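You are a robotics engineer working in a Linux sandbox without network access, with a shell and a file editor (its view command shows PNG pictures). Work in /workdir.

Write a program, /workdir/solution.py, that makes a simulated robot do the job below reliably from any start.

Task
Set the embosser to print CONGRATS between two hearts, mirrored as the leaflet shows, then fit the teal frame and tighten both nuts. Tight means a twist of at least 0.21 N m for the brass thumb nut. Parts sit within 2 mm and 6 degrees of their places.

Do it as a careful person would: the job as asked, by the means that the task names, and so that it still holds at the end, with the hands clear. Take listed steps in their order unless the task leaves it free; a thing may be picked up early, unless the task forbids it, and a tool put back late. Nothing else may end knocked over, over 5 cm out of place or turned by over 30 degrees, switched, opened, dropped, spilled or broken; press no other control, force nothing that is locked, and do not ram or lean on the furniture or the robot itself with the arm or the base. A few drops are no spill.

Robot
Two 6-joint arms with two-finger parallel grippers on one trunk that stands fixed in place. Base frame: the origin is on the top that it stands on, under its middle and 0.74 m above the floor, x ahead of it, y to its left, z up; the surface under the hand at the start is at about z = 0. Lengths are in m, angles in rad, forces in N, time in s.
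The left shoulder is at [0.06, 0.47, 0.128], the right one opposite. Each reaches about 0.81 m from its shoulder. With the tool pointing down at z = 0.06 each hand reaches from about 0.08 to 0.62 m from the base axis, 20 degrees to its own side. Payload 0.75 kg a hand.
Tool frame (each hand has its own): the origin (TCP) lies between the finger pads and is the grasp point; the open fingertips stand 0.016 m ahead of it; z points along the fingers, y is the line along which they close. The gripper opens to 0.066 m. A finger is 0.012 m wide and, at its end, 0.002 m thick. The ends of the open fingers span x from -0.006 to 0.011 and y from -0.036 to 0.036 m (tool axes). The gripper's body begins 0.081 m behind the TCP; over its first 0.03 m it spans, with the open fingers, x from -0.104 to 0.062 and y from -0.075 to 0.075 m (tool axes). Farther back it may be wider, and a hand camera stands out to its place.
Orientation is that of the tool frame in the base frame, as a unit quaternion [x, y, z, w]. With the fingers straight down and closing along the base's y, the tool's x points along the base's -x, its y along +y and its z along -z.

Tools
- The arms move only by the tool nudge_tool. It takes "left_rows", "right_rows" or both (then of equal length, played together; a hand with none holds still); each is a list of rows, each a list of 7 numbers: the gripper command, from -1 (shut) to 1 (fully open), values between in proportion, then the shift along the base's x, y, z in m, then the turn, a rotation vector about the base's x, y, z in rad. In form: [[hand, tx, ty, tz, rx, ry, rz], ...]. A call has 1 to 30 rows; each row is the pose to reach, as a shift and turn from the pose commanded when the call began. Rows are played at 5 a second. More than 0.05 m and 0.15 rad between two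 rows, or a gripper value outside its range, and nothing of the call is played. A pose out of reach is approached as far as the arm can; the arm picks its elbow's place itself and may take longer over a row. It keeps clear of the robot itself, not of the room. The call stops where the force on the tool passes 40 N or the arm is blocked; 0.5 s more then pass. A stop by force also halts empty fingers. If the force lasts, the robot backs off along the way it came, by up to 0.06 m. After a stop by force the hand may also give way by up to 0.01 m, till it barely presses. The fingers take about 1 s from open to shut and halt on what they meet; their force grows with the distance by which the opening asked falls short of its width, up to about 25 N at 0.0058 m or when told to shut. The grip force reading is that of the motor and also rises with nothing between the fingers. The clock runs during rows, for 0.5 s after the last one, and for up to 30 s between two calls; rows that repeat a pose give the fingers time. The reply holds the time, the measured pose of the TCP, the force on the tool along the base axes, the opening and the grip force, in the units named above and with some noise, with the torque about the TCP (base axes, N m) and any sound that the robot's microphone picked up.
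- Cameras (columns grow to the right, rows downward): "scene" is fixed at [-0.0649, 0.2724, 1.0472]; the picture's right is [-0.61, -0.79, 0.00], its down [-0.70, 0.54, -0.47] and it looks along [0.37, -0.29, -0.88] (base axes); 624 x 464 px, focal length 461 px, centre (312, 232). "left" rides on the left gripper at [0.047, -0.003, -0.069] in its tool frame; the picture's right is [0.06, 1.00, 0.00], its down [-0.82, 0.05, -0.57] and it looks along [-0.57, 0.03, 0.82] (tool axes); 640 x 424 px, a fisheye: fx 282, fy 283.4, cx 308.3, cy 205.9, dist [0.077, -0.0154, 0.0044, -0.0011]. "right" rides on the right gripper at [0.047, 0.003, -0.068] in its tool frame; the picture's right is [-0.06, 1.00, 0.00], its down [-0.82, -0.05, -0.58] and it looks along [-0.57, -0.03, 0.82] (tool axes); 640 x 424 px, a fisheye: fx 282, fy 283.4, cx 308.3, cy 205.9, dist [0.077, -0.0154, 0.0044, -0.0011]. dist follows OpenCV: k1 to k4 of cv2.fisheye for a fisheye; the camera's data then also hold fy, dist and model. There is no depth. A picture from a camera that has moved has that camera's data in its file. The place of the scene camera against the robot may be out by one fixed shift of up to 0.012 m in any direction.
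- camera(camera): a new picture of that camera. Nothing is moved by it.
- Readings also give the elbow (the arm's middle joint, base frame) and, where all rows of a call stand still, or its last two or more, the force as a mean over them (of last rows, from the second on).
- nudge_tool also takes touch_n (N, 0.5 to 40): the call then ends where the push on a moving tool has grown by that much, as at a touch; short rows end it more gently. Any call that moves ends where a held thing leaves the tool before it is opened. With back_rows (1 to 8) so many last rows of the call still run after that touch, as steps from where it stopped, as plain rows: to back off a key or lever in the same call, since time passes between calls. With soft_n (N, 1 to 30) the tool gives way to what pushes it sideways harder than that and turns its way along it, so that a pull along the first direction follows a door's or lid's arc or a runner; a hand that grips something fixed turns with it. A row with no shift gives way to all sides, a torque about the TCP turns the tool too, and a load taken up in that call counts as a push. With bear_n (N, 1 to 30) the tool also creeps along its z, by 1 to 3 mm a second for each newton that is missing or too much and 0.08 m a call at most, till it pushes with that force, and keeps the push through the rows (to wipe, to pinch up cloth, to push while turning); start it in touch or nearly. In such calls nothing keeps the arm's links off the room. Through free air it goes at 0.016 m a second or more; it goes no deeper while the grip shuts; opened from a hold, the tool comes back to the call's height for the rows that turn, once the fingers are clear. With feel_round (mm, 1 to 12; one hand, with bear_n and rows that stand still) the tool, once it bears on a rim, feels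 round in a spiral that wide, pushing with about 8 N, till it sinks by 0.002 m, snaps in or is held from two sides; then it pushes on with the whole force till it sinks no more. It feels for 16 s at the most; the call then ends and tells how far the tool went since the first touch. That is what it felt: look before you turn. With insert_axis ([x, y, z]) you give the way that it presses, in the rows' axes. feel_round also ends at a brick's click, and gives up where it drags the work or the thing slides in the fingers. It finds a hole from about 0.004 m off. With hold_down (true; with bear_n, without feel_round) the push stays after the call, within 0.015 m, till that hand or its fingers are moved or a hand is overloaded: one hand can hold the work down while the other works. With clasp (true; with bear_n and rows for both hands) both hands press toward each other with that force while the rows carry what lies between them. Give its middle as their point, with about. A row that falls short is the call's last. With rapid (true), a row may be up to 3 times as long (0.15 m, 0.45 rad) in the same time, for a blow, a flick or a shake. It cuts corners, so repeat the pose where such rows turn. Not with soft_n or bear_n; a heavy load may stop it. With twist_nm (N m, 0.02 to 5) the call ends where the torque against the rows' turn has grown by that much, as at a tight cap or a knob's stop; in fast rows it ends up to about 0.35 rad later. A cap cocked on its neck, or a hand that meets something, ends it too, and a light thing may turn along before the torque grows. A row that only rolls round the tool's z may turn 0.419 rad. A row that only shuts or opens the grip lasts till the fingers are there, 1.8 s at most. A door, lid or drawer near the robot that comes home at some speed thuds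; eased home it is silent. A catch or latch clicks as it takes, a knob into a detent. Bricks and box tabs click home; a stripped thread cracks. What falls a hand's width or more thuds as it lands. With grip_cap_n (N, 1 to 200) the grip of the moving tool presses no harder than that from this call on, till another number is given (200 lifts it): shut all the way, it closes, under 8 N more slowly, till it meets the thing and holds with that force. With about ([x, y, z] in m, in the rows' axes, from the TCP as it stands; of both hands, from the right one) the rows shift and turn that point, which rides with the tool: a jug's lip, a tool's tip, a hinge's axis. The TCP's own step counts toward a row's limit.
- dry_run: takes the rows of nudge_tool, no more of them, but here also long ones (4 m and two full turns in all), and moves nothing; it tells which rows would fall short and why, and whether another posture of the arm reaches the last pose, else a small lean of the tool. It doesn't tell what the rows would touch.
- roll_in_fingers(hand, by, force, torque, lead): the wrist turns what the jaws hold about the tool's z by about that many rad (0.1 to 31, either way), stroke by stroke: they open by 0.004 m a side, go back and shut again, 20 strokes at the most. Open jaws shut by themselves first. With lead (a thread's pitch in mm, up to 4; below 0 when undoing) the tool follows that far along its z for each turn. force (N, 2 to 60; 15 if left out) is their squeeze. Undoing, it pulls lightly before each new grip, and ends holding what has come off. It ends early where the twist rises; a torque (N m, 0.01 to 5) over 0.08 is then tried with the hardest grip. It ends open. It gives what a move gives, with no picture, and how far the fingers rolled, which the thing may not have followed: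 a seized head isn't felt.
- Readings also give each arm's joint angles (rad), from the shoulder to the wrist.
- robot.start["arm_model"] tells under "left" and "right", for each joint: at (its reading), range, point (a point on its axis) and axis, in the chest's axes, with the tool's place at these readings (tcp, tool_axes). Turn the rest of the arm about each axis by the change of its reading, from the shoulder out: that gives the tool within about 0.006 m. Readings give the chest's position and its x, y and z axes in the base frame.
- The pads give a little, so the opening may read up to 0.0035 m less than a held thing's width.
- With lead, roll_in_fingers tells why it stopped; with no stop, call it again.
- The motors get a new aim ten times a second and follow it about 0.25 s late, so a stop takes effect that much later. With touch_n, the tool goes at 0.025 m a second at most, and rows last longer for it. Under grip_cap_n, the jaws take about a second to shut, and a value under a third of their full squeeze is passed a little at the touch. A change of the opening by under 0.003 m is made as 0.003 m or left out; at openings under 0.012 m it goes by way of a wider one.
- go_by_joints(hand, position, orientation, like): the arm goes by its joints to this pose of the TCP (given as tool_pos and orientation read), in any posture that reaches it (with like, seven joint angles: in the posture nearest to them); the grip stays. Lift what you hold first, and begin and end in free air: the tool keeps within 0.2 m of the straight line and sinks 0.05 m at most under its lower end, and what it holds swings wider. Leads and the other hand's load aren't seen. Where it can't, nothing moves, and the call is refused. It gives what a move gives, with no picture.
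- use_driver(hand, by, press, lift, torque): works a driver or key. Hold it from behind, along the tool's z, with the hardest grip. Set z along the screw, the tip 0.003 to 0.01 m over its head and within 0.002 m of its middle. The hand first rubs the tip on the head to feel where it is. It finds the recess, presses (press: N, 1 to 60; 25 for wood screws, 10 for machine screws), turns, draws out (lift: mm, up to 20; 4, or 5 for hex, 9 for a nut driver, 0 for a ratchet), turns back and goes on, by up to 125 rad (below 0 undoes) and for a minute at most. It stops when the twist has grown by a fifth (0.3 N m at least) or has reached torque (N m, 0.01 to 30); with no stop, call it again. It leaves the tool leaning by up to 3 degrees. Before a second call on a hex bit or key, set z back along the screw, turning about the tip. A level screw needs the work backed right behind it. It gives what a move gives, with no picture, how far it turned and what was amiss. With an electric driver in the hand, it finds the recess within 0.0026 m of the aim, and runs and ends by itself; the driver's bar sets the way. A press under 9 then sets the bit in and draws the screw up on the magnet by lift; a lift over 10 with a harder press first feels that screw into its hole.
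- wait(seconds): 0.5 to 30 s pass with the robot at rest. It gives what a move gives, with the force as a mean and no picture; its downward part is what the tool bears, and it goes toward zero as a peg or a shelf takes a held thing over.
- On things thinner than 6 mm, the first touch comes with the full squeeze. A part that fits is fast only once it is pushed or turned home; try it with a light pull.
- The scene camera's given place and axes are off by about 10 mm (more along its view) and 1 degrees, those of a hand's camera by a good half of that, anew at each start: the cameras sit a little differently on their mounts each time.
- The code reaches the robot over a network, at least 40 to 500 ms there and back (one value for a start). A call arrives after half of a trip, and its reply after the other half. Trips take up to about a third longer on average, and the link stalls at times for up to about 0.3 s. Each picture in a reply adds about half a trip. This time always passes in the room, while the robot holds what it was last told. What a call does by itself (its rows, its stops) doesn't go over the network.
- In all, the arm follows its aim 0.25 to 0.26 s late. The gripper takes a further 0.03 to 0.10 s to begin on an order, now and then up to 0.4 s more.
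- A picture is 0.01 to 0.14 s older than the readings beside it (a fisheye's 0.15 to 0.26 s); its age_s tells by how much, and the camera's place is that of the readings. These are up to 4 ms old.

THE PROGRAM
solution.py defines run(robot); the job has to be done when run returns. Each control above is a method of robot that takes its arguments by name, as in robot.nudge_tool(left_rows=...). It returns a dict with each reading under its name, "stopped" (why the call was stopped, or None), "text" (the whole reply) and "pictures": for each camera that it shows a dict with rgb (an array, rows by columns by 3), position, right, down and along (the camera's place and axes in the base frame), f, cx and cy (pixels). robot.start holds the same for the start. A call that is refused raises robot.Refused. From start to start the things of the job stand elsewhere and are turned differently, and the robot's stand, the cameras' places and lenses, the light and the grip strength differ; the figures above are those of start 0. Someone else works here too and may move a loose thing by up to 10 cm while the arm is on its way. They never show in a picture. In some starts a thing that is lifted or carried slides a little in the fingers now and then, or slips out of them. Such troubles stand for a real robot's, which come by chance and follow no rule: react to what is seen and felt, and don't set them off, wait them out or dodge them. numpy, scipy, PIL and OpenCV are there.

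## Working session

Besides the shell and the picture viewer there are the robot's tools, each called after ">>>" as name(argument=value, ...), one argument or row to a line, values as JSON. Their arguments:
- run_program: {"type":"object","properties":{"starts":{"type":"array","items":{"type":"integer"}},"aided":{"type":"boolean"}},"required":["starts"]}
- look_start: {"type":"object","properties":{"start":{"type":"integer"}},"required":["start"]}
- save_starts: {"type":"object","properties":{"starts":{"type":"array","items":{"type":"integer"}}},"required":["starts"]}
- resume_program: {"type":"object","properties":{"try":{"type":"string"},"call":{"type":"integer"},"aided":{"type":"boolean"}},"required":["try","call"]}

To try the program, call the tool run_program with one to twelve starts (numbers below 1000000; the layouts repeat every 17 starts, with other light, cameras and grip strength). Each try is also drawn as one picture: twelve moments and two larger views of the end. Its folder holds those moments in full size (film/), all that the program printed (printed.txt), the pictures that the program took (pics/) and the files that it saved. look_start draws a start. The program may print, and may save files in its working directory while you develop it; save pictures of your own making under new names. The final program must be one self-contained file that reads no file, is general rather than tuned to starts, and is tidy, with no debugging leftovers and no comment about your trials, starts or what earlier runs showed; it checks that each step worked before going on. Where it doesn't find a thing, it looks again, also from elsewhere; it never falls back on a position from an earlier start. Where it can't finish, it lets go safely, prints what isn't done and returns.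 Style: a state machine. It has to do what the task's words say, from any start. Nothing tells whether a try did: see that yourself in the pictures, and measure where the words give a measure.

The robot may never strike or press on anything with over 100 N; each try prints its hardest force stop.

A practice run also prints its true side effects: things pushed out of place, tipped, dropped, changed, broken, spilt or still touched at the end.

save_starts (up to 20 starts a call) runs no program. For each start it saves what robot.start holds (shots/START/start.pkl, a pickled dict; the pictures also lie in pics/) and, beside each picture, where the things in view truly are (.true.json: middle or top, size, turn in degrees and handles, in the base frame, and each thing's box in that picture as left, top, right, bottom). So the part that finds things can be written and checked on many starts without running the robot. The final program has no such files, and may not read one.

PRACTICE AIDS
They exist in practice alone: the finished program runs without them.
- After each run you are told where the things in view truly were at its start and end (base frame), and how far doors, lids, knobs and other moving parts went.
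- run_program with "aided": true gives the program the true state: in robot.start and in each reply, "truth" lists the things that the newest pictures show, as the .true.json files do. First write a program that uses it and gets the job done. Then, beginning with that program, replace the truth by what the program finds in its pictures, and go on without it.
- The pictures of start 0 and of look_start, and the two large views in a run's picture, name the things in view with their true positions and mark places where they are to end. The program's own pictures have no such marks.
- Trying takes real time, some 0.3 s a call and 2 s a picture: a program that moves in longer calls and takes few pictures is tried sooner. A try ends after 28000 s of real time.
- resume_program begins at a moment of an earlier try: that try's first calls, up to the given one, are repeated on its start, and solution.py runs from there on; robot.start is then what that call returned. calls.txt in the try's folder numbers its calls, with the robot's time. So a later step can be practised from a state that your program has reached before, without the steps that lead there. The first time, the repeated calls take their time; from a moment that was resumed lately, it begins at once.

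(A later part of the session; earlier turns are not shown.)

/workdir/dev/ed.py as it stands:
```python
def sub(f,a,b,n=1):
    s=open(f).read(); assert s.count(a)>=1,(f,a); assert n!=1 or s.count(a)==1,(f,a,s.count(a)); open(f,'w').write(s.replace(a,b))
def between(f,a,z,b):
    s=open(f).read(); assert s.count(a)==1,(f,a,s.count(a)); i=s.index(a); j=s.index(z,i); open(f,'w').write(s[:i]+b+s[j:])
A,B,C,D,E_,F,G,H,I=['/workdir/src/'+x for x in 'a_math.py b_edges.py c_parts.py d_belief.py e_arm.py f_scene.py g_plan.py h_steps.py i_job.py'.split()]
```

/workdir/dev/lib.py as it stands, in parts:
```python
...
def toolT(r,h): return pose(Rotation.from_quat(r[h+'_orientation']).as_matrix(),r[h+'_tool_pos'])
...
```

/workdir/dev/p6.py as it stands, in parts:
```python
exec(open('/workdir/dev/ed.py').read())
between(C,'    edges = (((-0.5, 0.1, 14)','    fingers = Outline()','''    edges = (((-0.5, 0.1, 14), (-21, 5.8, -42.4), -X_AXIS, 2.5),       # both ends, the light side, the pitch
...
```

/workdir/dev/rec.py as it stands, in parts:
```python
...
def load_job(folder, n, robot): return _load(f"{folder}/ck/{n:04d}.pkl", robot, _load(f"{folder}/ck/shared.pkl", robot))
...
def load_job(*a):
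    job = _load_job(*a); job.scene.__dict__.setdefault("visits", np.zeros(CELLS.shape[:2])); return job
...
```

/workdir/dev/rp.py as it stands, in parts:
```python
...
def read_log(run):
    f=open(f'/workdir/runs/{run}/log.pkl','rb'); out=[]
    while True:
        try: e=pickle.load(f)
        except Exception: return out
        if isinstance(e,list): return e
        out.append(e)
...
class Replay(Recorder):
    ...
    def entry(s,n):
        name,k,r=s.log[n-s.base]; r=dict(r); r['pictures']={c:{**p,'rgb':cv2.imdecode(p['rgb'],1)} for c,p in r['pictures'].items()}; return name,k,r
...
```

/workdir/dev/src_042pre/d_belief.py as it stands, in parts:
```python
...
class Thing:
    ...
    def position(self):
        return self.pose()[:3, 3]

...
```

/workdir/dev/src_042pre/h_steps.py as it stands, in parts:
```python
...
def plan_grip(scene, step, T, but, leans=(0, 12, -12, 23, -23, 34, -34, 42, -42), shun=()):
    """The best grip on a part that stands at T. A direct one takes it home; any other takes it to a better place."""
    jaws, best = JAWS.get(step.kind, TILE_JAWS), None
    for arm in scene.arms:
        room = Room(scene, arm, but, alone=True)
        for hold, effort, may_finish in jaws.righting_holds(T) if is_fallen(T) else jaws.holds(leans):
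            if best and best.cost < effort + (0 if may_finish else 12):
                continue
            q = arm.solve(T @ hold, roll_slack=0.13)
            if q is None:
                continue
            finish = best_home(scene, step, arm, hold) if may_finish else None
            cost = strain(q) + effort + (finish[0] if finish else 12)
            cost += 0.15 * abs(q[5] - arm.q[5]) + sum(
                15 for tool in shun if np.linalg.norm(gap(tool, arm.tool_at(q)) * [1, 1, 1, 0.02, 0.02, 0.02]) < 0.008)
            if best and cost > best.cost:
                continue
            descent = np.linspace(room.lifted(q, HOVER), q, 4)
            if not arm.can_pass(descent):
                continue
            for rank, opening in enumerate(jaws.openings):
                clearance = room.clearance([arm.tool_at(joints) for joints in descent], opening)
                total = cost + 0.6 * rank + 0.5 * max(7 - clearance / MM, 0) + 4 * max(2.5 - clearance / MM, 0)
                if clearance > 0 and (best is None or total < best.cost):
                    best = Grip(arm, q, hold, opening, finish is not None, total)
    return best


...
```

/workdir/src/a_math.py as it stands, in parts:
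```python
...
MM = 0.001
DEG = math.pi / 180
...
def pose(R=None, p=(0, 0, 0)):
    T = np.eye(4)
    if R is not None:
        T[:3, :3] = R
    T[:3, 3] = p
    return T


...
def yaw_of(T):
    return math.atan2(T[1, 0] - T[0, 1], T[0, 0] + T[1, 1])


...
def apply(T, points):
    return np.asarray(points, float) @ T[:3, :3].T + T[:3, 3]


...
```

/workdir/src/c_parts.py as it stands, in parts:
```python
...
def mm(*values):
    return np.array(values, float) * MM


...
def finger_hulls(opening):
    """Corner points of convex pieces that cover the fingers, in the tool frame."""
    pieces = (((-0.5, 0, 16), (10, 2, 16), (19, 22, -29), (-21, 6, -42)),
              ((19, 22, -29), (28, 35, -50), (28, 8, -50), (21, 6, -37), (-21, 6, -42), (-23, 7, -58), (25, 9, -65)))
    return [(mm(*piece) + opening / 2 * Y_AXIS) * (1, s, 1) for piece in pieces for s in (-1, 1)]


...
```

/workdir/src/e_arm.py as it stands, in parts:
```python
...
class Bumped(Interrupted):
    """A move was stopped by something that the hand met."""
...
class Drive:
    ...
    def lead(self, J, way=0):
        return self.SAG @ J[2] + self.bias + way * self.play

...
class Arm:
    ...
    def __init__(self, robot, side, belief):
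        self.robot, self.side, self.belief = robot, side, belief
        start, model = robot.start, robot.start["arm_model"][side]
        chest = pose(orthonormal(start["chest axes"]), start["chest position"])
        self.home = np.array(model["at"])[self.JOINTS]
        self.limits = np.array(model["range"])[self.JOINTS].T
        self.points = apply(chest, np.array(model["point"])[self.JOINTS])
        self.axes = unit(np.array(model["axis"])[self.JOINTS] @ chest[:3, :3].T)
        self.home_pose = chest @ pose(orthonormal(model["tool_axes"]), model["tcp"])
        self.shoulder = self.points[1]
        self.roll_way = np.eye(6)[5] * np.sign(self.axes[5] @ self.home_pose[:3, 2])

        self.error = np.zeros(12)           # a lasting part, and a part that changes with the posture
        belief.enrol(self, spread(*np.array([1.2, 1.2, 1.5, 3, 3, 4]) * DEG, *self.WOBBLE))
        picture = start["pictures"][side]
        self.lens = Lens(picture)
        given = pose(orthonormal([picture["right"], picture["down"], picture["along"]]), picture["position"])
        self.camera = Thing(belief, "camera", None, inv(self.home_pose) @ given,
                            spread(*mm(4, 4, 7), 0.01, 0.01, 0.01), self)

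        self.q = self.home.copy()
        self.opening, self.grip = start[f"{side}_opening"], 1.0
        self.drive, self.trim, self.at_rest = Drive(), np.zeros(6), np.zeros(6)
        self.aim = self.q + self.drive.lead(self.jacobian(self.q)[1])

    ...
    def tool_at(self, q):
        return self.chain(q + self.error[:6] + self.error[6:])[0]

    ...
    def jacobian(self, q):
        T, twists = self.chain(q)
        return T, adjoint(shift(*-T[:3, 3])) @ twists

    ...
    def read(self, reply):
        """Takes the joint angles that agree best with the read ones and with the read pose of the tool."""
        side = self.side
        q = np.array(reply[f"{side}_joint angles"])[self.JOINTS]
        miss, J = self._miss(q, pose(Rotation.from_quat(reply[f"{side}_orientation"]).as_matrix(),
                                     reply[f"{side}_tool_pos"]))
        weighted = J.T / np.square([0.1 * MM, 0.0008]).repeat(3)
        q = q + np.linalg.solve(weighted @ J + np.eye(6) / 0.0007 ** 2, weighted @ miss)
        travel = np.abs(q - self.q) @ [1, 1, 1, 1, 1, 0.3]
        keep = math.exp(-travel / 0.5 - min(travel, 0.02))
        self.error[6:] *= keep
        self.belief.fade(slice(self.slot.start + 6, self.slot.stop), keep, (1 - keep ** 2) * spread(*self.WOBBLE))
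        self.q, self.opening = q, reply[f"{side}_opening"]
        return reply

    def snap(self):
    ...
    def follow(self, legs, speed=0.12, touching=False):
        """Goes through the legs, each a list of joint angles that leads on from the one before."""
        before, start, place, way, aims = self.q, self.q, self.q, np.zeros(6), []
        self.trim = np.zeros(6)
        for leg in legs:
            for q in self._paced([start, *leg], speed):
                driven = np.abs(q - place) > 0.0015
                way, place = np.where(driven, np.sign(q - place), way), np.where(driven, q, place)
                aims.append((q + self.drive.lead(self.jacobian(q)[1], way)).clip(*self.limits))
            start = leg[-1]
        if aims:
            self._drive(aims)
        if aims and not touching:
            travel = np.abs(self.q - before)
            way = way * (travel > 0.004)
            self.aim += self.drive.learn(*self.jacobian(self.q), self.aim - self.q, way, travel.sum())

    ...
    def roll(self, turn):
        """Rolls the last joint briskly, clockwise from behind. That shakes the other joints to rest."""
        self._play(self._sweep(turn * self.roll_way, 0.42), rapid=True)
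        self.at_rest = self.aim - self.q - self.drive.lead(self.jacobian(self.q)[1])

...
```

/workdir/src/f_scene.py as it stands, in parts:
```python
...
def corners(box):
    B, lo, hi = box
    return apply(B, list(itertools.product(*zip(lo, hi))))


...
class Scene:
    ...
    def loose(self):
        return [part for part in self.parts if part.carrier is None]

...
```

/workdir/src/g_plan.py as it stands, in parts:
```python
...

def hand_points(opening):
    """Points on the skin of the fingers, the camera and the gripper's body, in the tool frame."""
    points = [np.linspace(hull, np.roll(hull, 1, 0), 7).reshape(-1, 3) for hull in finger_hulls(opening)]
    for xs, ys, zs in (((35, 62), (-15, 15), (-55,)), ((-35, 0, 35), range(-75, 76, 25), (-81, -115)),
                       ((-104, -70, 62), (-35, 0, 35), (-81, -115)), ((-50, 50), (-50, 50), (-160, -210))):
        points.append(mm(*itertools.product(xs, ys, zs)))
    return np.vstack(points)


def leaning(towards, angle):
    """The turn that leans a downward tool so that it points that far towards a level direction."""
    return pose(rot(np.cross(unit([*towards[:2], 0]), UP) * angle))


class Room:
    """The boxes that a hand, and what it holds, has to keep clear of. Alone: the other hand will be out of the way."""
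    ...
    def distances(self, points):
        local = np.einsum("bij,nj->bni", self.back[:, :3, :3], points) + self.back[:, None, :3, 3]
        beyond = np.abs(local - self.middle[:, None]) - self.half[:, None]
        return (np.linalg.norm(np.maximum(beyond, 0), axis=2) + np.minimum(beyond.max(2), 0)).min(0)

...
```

View /workdir/dev/a.png

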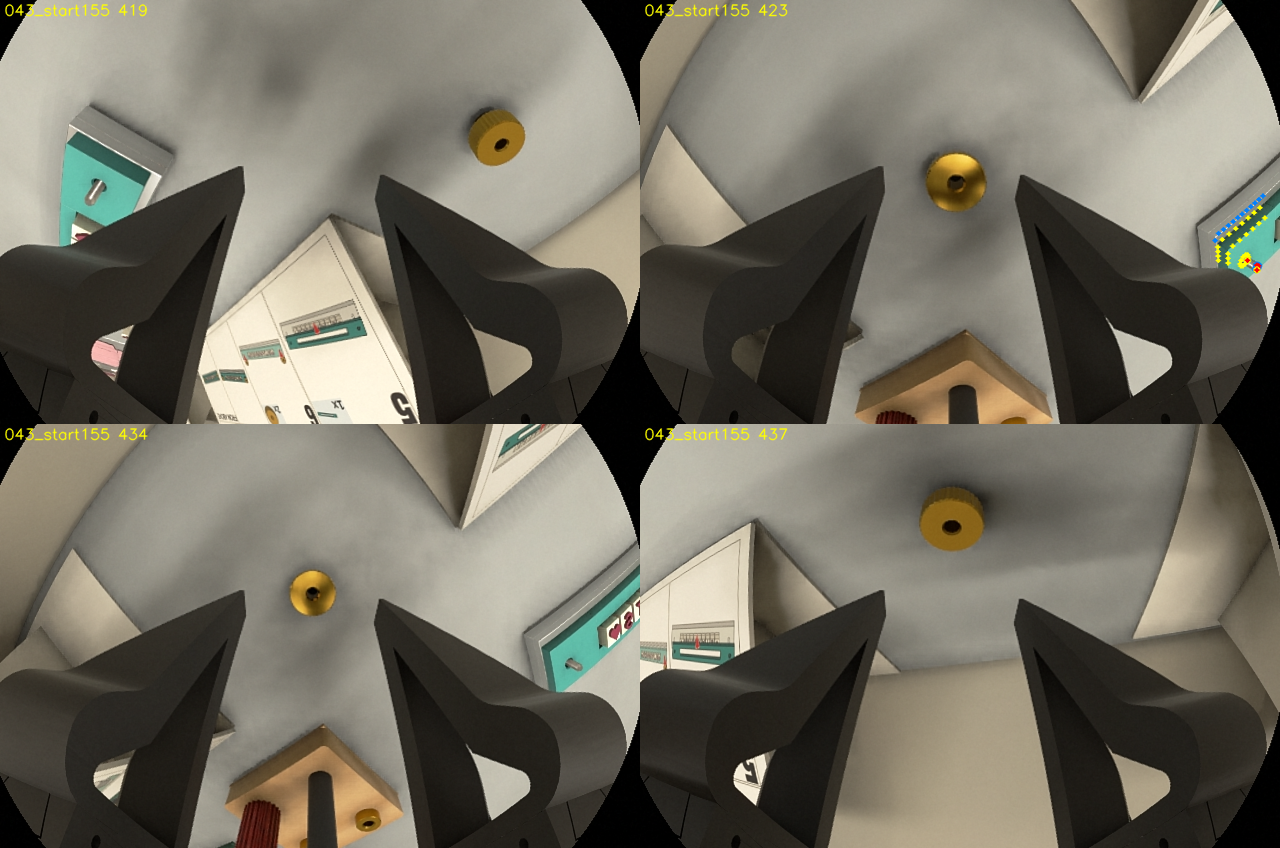

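```bash
cd /workdir && python3 - <<'EOF'
exec(open('/workdir/dev/rp.py').read().split("if __name__")[0])
np.set_printoptions(precision=3)
R=Replay('043_start155')
for n in range(422,434):
    nm,k,r=R.entry(n)
    if nm=='nudge_tool':
        T=toolT(r,'left'); print(n,(T[:3,3]*1e3).round(1),'x',T[:3,0].round(2),'z',T[:3,2].round(2),'q',np.array(r['left_joint angles']),'F',r['left_wrist_force'],'M',r['left_torque'],'elbow',r['left_elbow'])
job=load_job('/workdir/runs/043_start155',423,R); sc=job.scene; arm=job.left
print('goal',arm.tool_at(job.grip.q)[:3,3],job.grip.q,'aim',arm.aim,'lead',arm.drive.lead(arm.jacobian(job.grip.q)[1]))
print('leaflet',sc.leaflet.position(),yaw_of(sc.leaflet.pose())/DEG)
for b in sc.clutter: c=corners(b); print(c.min(0),c.max(0))
room=Room(sc,arm,[job.part]); T=arm.tool_at(job.grip.q); hp=hand_points(.046); d=room.distances(apply(T,hp)); k=np.argsort(d)[:5]; print(d[k]*1e3,hp[k]*1e3,apply(T,hp[k]))
print(R.entry(429)[2]['text'][:600])
EOF
ls runs/043_start155/film
```

```text
422 [585.3  99.7  62.3] x [ 0.69 -0.65  0.31] z [ 0.24 -0.19 -0.95] q [0.606 0.974 0.    0.579 0.028 1.278 2.991] F [17.9, -11.3, -0.2] M [0.03, 0.14, -0.07] elbow [0.2919, 0.3101, 0.2469]
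424 [580.5  99.7  39.5] x [ 0.7  -0.66  0.27] z [ 0.21 -0.17 -0.96] q [0.613 1.011 0.    0.578 0.021 1.285 2.998] F [3.9, -2.2, 18.4] M [1.51, 1.94, -0.04] elbow [0.2942, 0.306, 0.2367]
425 [583.1  98.3  40.5] x [ 0.7  -0.66  0.27] z [ 0.21 -0.17 -0.96] q [0.611 1.023 0.    0.552 0.021 1.29  2.991] F [2.8, -3.0, 17.7] M [1.48, 1.77, 0.06] elbow [0.295, 0.305, 0.233]
426 [581.1 100.   39.1] x [ 0.7  -0.66  0.26] z [ 0.2  -0.17 -0.96] q [0.611 1.018 0.    0.564 0.021 1.293 2.995] F [3.5, -2.2, 21.4] M [1.76, 2.11, 0.07] elbow [0.2951, 0.306, 0.2352]
427 [582.2  99.6  39.9] x [ 0.7  -0.66  0.27] z [ 0.21 -0.17 -0.96] q [0.611 1.014 0.    0.569 0.019 1.283 2.99 ] F [-1.7, 1.5, 20.9] M [1.72, 2.03, 0.07] elbow [0.2939, 0.3058, 0.236]
428 [582.2  99.6  39.9] x [ 0.7  -0.66  0.27] z [ 0.21 -0.17 -0.96] q [0.611 1.014 0.    0.571 0.019 1.283 2.99 ] F [-2.8, 0.2, 19.9] M [1.66, 2.04, 0.07] elbow [0.2939, 0.3058, 0.236]
429 [582.3  99.1  44.7] x [ 0.7  -0.66  0.27] z [ 0.21 -0.17 -0.96] q [0.611 1.016 0.    0.552 0.021 1.3   2.99 ] F [-14.1, 9.5, -1.2] M [-0.03, -0.1, -0.01] elbow [0.2949, 0.3059, 0.236]
430 [582.4  99.1  44.7] x [ 0.7  -0.66  0.27] z [ 0.21 -0.17 -0.96] q [0.611 1.016 0.    0.55  0.023 1.3   2.99 ] F [-14.8, 9.6, -0.2] M [-0.02, -0.08, 0.01] elbow [0.2948, 0.3058, 0.2351]
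431 [582.1  99.6  51.8] x [ 0.68 -0.65  0.34] z [ 0.27 -0.21 -0.94] q [0.611 0.904 0.    0.759 0.021 1.126 2.991] F [14.8, -10.9, -0.6] M [-0.05, 0.09, 0.02] elbow [0.2831, 0.3142, 0.267]
432 [582.   99.6  51.9] x [ 0.68 -0.65  0.34] z [ 0.27 -0.21 -0.94] q [0.611 0.904 0.    0.759 0.021 1.126 2.991] F [13.9, -10.1, -1.0] M [-0.04, 0.01, 0.03] elbow [0.2831, 0.3142, 0.267]
433 [582.   99.7 103.7] x [ 0.67 -0.65  0.35] z [ 0.28 -0.22 -0.94] q [0.611 0.887 0.    0.621 0.019 1.272 2.99 ] F [7.1, -4.5, -2.9] M [-0.02, -0.01, -0.04] elbow [0.2809, 0.3151, 0.2708]
goal [0.583 0.118 0.019] [0.611 1.052 0.559 0.02  1.292 2.994] aim [0.603 0.935 0.568 0.024 1.281 2.998] lead [-0.    -0.028 -0.011  0.001 -0.     0.001]
leaflet [ 0.56  -0.198  0.005] -89.41081657558217
[0.389 0.166 0.   ] [0.433 0.276 0.035]
[0.402 0.178 0.   ] [0.42  0.264 0.115]
[0.351 0.291 0.   ] [0.471 0.621 0.135]
[0.39 0.17 0.  ] [0.5   0.283 0.035]
[0.402 0.182 0.   ] [0.488 0.271 0.115]
[0.385 0.297 0.   ] [0.505 0.627 0.135]
[0.387 0.171 0.   ] [0.499 0.279 0.035]
[0.399 0.183 0.   ] [0.487 0.267 0.115]
[0.383 0.295 0.   ] [0.503 0.625 0.135]
[0.37  0.165 0.   ] [0.471 0.255 0.035]
[0.383 0.177 0.   ] [0.458 0.243 0.115]
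[0.36 0.28 0.  ] [0.48  0.61  0.135]
[ 3.11   5.429  8.482  9.96  16.377] [[-104.    0. -115.]
 [-104.   35. -115.]
 [-104.    0.  -81.]
 [-104.   35.  -81.]
 [ -35.  -75.  -81.]] [[0.491 0.203 0.11 ]
 [0.467 0.177 0.11 ]
 [0.496 0.198 0.077]
 [0.472 0.173 0.076]
 [0.597 0.206 0.092]]
clock: 1029.1
left_tool_pos: [0.5823, 0.0991, 0.0447]
left_orientation: [0.92, -0.367, 0.13, 0.042]
left_wrist_force: [-14.1, 9.5, -1.2]
left_mean force: [-8.35, 5.64, 0.47]
left_torque: [-0.03, -0.1, -0.01]
left_opening: 0.0456
left_gripper_force: 0.0
left_joint angles: [0.611, 1.016, 0.0, 0.552, 0.021, 1.3, 2.99]
left_elbow: [0.2949, 0.3059, 0.236]
left hand out of reach, approached as far as the arm can: row 1 (row 1: the arm is stretched; short by 0.0 m and 0.052 rad)
right_tool_pos: [0.2879, -0.479, 0.2714]
right_orientation: [0.011, 1.0, -0.015, -0.021]
right_wrist_force: [1.2, 0.1, 0.6]
00_0s.png
01_46s.png
02_107s.png
03_155s.png
04_261s.png
05_361s.png
06_555s.png
07_769s.png
08_954s.png
09_1131s.png
10_1400s.png
11_1560s.png
```

```bash
cd /workdir && cat > dev/t100.py <<'EOF'
exec(open('/workdir/dev/rp.py').read().split("if __name__")[0])
np.set_printoptions(precision=2)
rows=[]
for run in sorted(glob.glob('/workdir/runs/04[123]_*')):
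    run=run.split('/')[-1]
    if run=='041_start125': continue
    log=read_log(run); st={}
    for l in open(f'/workdir/runs/{run}/trace.txt'):
        m=re.match(r'(\d+) t=\d+ (\w+) (.*) (\w+)$',l.strip())
        if m: st[int(m[1])+1]=(m[2],m[3])
    cur=None; k0=0
    for n,(nm,k,r) in enumerate(log):
        if n in st: cur=st[n]; k0=n
        if nm!='nudge_tool': continue
        s='left' if 'left_rows' in k else 'right'
        rows.append((run,n,cur[0],cur[1],n-k0,np.array(r[s+'_wrist_force']),np.array(r[s+'_torque']),len(k[s+'_rows']),r[s+'_tool_pos'][2]))
pickle.dump(rows,open('/tmp/forces.pkl','wb'))
by=collections.defaultdict(list)
for r in rows: by[r[2]].append(r)
for s,v in by.items():
    Fz=np.array([r[5][2] for r in v]); M=np.array([np.linalg.norm(r[6]) for r in v])
    print(s.ljust(10),len(v),'Fz',np.percentile(Fz,[50,99,99.9,100]),'M',np.percentile(M,[50,99,99.9,100]))
print([(r[0],r[1],r[2],r[3],r[4],r[5][2],round(np.linalg.norm(r[6]),2)) for r in rows if r[2] in ('approach','grasp','relay','carry','search','survey','check','verify','finish') and (np.linalg.norm(r[6])>.7 or r[5][2]>14)])
EOF
python3 dev/t100.py
```

```text
find_rail  107 Fz [3.5  5.29 5.3  5.3 ] M [0.14 0.2  0.2  0.2 ]
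survey     525 Fz [1.4  4.58 5.94 6.1 ] M [0.15 0.22 0.23 0.24]
approach   1363 Fz [-1.    4.4   5.13  5.7 ] M [0.13 0.21 0.22 0.24]
grasp      2005 Fz [ 0.5   5.8  19.89 21.4 ] M [0.12 0.23 2.63 2.75]
carry      627 Fz [-1.1  0.8  2.7  2.7] M [0.14 0.2  0.22 0.22]
seat       2948 Fz [ 0.    6.15  8.71 10.4 ] M [0.12 0.22 0.28 0.36]
release    1338 Fz [ 1.1   6.19  9.43 10.3 ] M [0.12 0.29 0.39 0.42]
relay      352 Fz [1.6  7.35 8.98 9.4 ] M [0.14 0.23 0.25 0.26]
check      174 Fz [-0.8   4.49  5.17  5.2 ] M [0.15 0.21 0.23 0.23]
run_down   4173 Fz [0.1 4.2 5.9 6.7] M [0.14 0.33 0.41 0.44]
tighten    2810 Fz [-0.1   3.7   7.28 10.4 ] M [0.14 0.49 0.57 0.65]
finish     35 Fz [3.9  5.26 5.39 5.4 ] M [0.14 0.2  0.21 0.21]
search     102 Fz [-0.9   4.4   4.76  4.8 ] M [0.14 0.22 0.22 0.22]
recover    8 Fz [-0.8   0.28  0.3   0.3 ] M [0.1  0.15 0.15 0.15]
[('043_start155', 424, 'grasp', 'the left nut', 0, np.float64(18.4), np.float64(2.46)), ('043_start155', 425, 'grasp', 'the left nut', 1, np.float64(17.7), np.float64(2.31)), ('043_start155', 426, 'grasp', 'the left nut', 2, np.float64(21.4), np.float64(2.75)), ('043_start155', 427, 'grasp', 'the left nut', 3, np.float64(20.9), np.float64(2.66)), ('043_start155', 428, 'grasp', 'the left nut', 4, np.float64(19.9), np.float64(2.63))]
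```

```bash
cd /workdir && cp -r src dev/src_043 && cat > /tmp/e6.py <<'EOF'
exec(open('/workdir/dev/ed.py').read())
between(G,"def hand_points(opening):","def leaning(towards",'''def rim(xs, ys, z, count):
    """Points round a rectangle, so many to a side."""
    loop = mm(*[(xs[i], ys[j], z) for i, j in ((0, 0), (0, 1), (1, 1), (1, 0))])
    return np.linspace(loop, np.roll(loop, 1, 0), count, endpoint=False).reshape(-1, 3)


# points on the camera, the gripper's body and the wrist, in the tool frame
HAND_SKIN = np.vstack([rim((35, 62), (-15, 15), -55, 1)] +
                      [rim(*sides, z, 8) for sides in (((-35, 35), (-75, 75)), ((-104, 62), (-35, 35)))
                       for z in (-81, -115)] + [rim((-50, 50), (-50, 50), z, 1) for z in (-160, -210)])


def hand_points(opening):
    """The same together with points on the fingers."""
    fingers = [np.linspace(hull, np.roll(hull, 1, 0), 7).reshape(-1, 3) for hull in finger_hulls(opening)]
    return np.vstack([HAND_SKIN, *fingers])


''')
sub(H,'''            for rank, opening in enumerate(jaws.openings):
                clearance = room.clearance([arm.tool_at(joints) for joints in descent], opening)
''','''            tools = [arm.tool_at(joints) for joints in descent]
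            cost += max(14 - min(room.distances(apply(tool, HAND_SKIN)).min() for tool in tools) / MM, 0)
            for rank, opening in enumerate(jaws.openings):
                clearance = room.clearance(tools, opening)
''')
sub(E_,'''        self.q, self.opening = q, reply[f"{side}_opening"]
''','''        self.q, self.opening = q, reply[f"{side}_opening"]
        self.pressed = reply[f"{side}_wrist_force"][2] > 16 or np.linalg.norm(reply[f"{side}_torque"]) > 1.2
''')
sub(E_,'''        self.opening, self.grip = start[f"{side}_opening"], 1.0
''','''        self.opening, self.grip = start[f"{side}_opening"], 1.0
        self.pressed = False                # harder than the joints' friction explains
''')
sub(E_,'''        if aims and not touching:
''','''        if aims and not touching:
            if self.pressed:
                raise Bumped(f"the {self.side} hand touches something")
''')
EOF
python3 /tmp/e6.py; cat > dev/t101.py <<'EOF'
exec(open('/workdir/dev/rp.py').read().split("if __name__")[0])
old={}; exec(''.join(open(f).read() for f in sorted(glob.glob('/workdir/dev/src_043/*.py'))),old)
same=0
for run in sorted(glob.glob('/workdir/runs/04[23]_*'))[int(sys.argv[1])::2]:
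    R=Replay(run.split('/')[-1]); L=open(run+'/trace.txt').read().split('\n')
    for l,nx in zip(L,L[1:]):
        m=re.match(r'(\d+) t=\d+ approach (.*) ',l)
        if not m: continue
        job=load_job(run,int(m[1]),R); sc=job.scene
        step=next(s for s in job.steps if not s.done)
        for a in sc.arms: a.can_pass=lambda path: True
        for p in [sc.frame] if step.kind=='frame' else [p for p in sc.loose() if p.kind==step.kind]:
            if p is None or not (p.position()[1]>.05 or p.position()[0]>.4 or p.position()[0]<.13): continue
            a=old['plan_grip'](sc,step,p.pose(),[p]); b=plan_grip(sc,step,p.pose(),[p])
            d=lambda g: g and f"{g.arm.side[0]} {'D' if g.direct else 'i'} {g.cost:.1f} body {min(Room(sc,g.arm,[p],True).distances(apply(g.arm.tool_at(g.q),HAND_SKIN)))*1e3:.0f}"
            if a and b and abs(a.cost-b.cost)<.1: same+=1
            else: print(run[-12:],m[1],p.kind,(p.position()[:2]*1e3).round(),d(a),'->',d(b),flush=True)
print('same',same)
EOF
(timeout 570 python3 dev/t101.py 0 & timeout 570 python3 dev/t101.py 1; wait)
```

```text
042_start126 229 S [417. 100.] l i 13.9 body 8 -> l i 15.4 body 25
042_start129 37 ♥ [275. 143.] l i 12.5 body 8 -> l i 13.9 body 17
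042_start129 123 G [340. 121.] l i 14.0 body 10 -> l i 15.4 body 16
042_start129 309 ♥ [276. 143.] l i 12.3 body 8 -> l i 13.8 body 22
042_start130 430 nut [587. 176.] l i 13.7 body 4 -> l i 14.6 body 16
042_start133 32 ♥ [383. 143.] l i 13.8 body 10 -> l i 14.0 body 18
042_start133 116 G [421. 100.] l i 12.1 body 8 -> l i 12.2 body 16
042_start130 558 nut [587. 176.] l D 1.8 body 13 -> l D 2.7 body 13
042_start132 319 nut [ 414. -360.] r D 0.0 body 14 -> r D 0.2 body 15
042_start132 319 nut [460. 123.] l i 12.3 body 9 -> l i 13.8 body 17
042_start132 451 nut [460. 123.] l D 0.5 body 9 -> l D 1.8 body 17
042_start142 187 T [ 619. -419.] r i 15.3 body 11 -> r i 18.1 body 13
042_start134 294 nut [ 473. -500.] r D 1.7 body 8 -> r D 7.3 body 9
042_start142 292 nut [393. 124.] l i 12.1 body 8 -> l i 13.7 body 16
042_start142 419 nut [393. 124.] l D 3.4 body 2 -> l D 4.0 body 17
043_start137 36 ♥ [272. 138.] l i 12.4 body 6 -> l i 14.1 body 23
043_start137 149 R [ 432. -470.] r D 1.3 body 5 -> r D 8.1 body 10
043_start137 233 ♥ [273. 139.] l D 3.4 body 5 -> l D 13.5 body 5
042_start134 294 nut [311. 200.] None -> None
043_start137 414 nut [402.  91.] l D 0.0 body 12 -> l D 0.2 body 16
043_start140 32 ♥ [302. 119.] l i 13.8 body 10 -> l i 14.5 body 14
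043_start140 129 G [423. 169.] l i 14.9 body 5 -> l i 16.9 body 15
043_start140 267 ♥ [303. 119.] l i 13.8 body 13 -> l i 15.1 body 13
042_start134 307 nut [311. 200.] None -> None
042_start134 307 nut [ 474. -500.] r D 1.7 body 7 -> r D 8.5 body 8
043_start147 305 nut [586. 176.] l i 13.7 body 4 -> l i 14.5 body 17
043_start147 438 nut [586. 176.] l D 1.8 body 8 -> l D 2.7 body 17
042_start134 433 nut [311. 200.] None -> None
043_start151 177 A [276. 358.] None -> None
043_start151 190 A [276. 358.] None -> None
043_start151 328 nut [ 472. -500.] r D 1.7 body 9 -> r D 7.0 body 9
042_start134 437 nut [311. 200.] None -> None
042_start138 108 N [562.  96.] l i 15.2 body 9 -> l i 16.5 body 15
same 73
043_start136 52 C [242. 170.] l i 13.8 body 10 -> l i 15.4 body 26
043_start136 121 G [242. 227.] l i 13.9 body 6 -> l i 15.5 body 18
043_start139 226 T [ 560. -428.] r D 2.6 body -3 -> r D 3.9 body 34
043_start139 314 nut [ 617. -378.] r D 0.0 body 10 -> r D 0.2 body 14
043_start139 320 nut [ 617. -378.] r D 0.2 body 9 -> r D 0.4 body 14
043_start141 264 nut [ 468. -392.] r D 0.2 body 13 -> r D 1.3 body 13
043_start141 264 nut [490. 113.] l i 12.2 body 12 -> l i 14.3 body 12
043_start141 385 nut [491. 113.] l D 5.0 body 4 -> l D 5.2 body 17
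043_start146 37 ♥ [275. 145.] l i 12.5 body 7 -> l i 13.9 body 15
043_start146 110 G [340. 122.] l i 14.0 body 10 -> l i 15.3 body 16
043_start146 235 ♥ [276. 143.] l i 12.4 body 8 -> l i 13.8 body 23
043_start148 285 nut [442. 107.] l i 12.0 body 11 -> l i 12.1 body 20
043_start148 411 nut [442. 107.] l D 0.0 body 11 -> l D 0.2 body 17
043_start155 96 N [563.  96.] l i 15.2 body 9 -> l i 18.7 body 12
043_start155 419 nut [588. 114.] l D 10.6 body -5 -> l i 15.3 body 15
043_start155 434 nut [588. 113.] l D 10.3 body -5 -> l i 15.6 body 15
same 69
```

```bash
cd /workdir; ls; cat dev/build.sh; wc -l src/*.py; diff -r src dev/src_043 | head -150
```

```text
dev
pics
runs
shots
solution.py
src
start0
#!/bin/bash
# usage: dev/build.sh [extra files appended]
cd /workdir; cat src/*.py "$@" > solution.py; python3 -m py_compile solution.py; rm -rf __pycache__; wc -l solution.py
   106 src/a_math.py
   228 src/b_edges.py
   196 src/c_parts.py
    87 src/d_belief.py
   325 src/e_arm.py
   525 src/f_scene.py
   133 src/g_plan.py
   193 src/h_steps.py
   516 src/i_job.py
     4 src/z_run.py
  2313 total
diff -r src/e_arm.py dev/src_043/e_arm.py
94d93
<         self.pressed = False                # harder than the joints' friction explains
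189d187
<         self.pressed = reply[f"{side}_wrist_force"][2] > 16 or np.linalg.norm(reply[f"{side}_torque"]) > 1.2
250,251d247
<             if self.pressed:
<                 raise Bumped(f"the {self.side} hand touches something")
diff -r src/g_plan.py dev/src_043/g_plan.py
20,31d19
< def rim(xs, ys, z, count):
<     """Points round a rectangle, so many to a side."""
<     loop = mm(*[(xs[i], ys[j], z) for i, j in ((0, 0), (0, 1), (1, 1), (1, 0))])
<     return np.linspace(loop, np.roll(loop, 1, 0), count, endpoint=False).reshape(-1, 3)
< 
< 
< # points on the camera, the gripper's body and the wrist, in the tool frame
< HAND_SKIN = np.vstack([rim((35, 62), (-15, 15), -55, 1)] +
<                       [rim(*sides, z, 8) for sides in (((-35, 35), (-75, 75)), ((-104, 62), (-35, 35)))
<                        for z in (-81, -115)] + [rim((-50, 50), (-50, 50), z, 1) for z in (-160, -210)])
< 
< 
33,35c21,26
<     """The same together with points on the fingers."""
<     fingers = [np.linspace(hull, np.roll(hull, 1, 0), 7).reshape(-1, 3) for hull in finger_hulls(opening)]
<     return np.vstack([HAND_SKIN, *fingers])
---
>     """Points on the skin of the fingers, the camera and the gripper's body, in the tool frame."""
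>     points = [np.linspace(hull, np.roll(hull, 1, 0), 7).reshape(-1, 3) for hull in finger_hulls(opening)]
>     for xs, ys, zs in (((35, 62), (-15, 15), (-55,)), ((-35, 0, 35), range(-75, 76, 25), (-81, -115)),
>                        ((-104, -70, 62), (-35, 0, 35), (-81, -115)), ((-50, 50), (-50, 50), (-160, -210))):
>         points.append(mm(*itertools.product(xs, ys, zs)))
>     return np.vstack(points)
diff -r src/h_steps.py dev/src_043/h_steps.py
137,138d136
<             tools = [arm.tool_at(joints) for joints in descent]
<             cost += max(14 - min(room.distances(apply(tool, HAND_SKIN)).min() for tool in tools) / MM, 0)
140c138
<                 clearance = room.clearance(tools, opening)
---
>                 clearance = room.clearance([arm.tool_at(joints) for joints in descent], opening)
```

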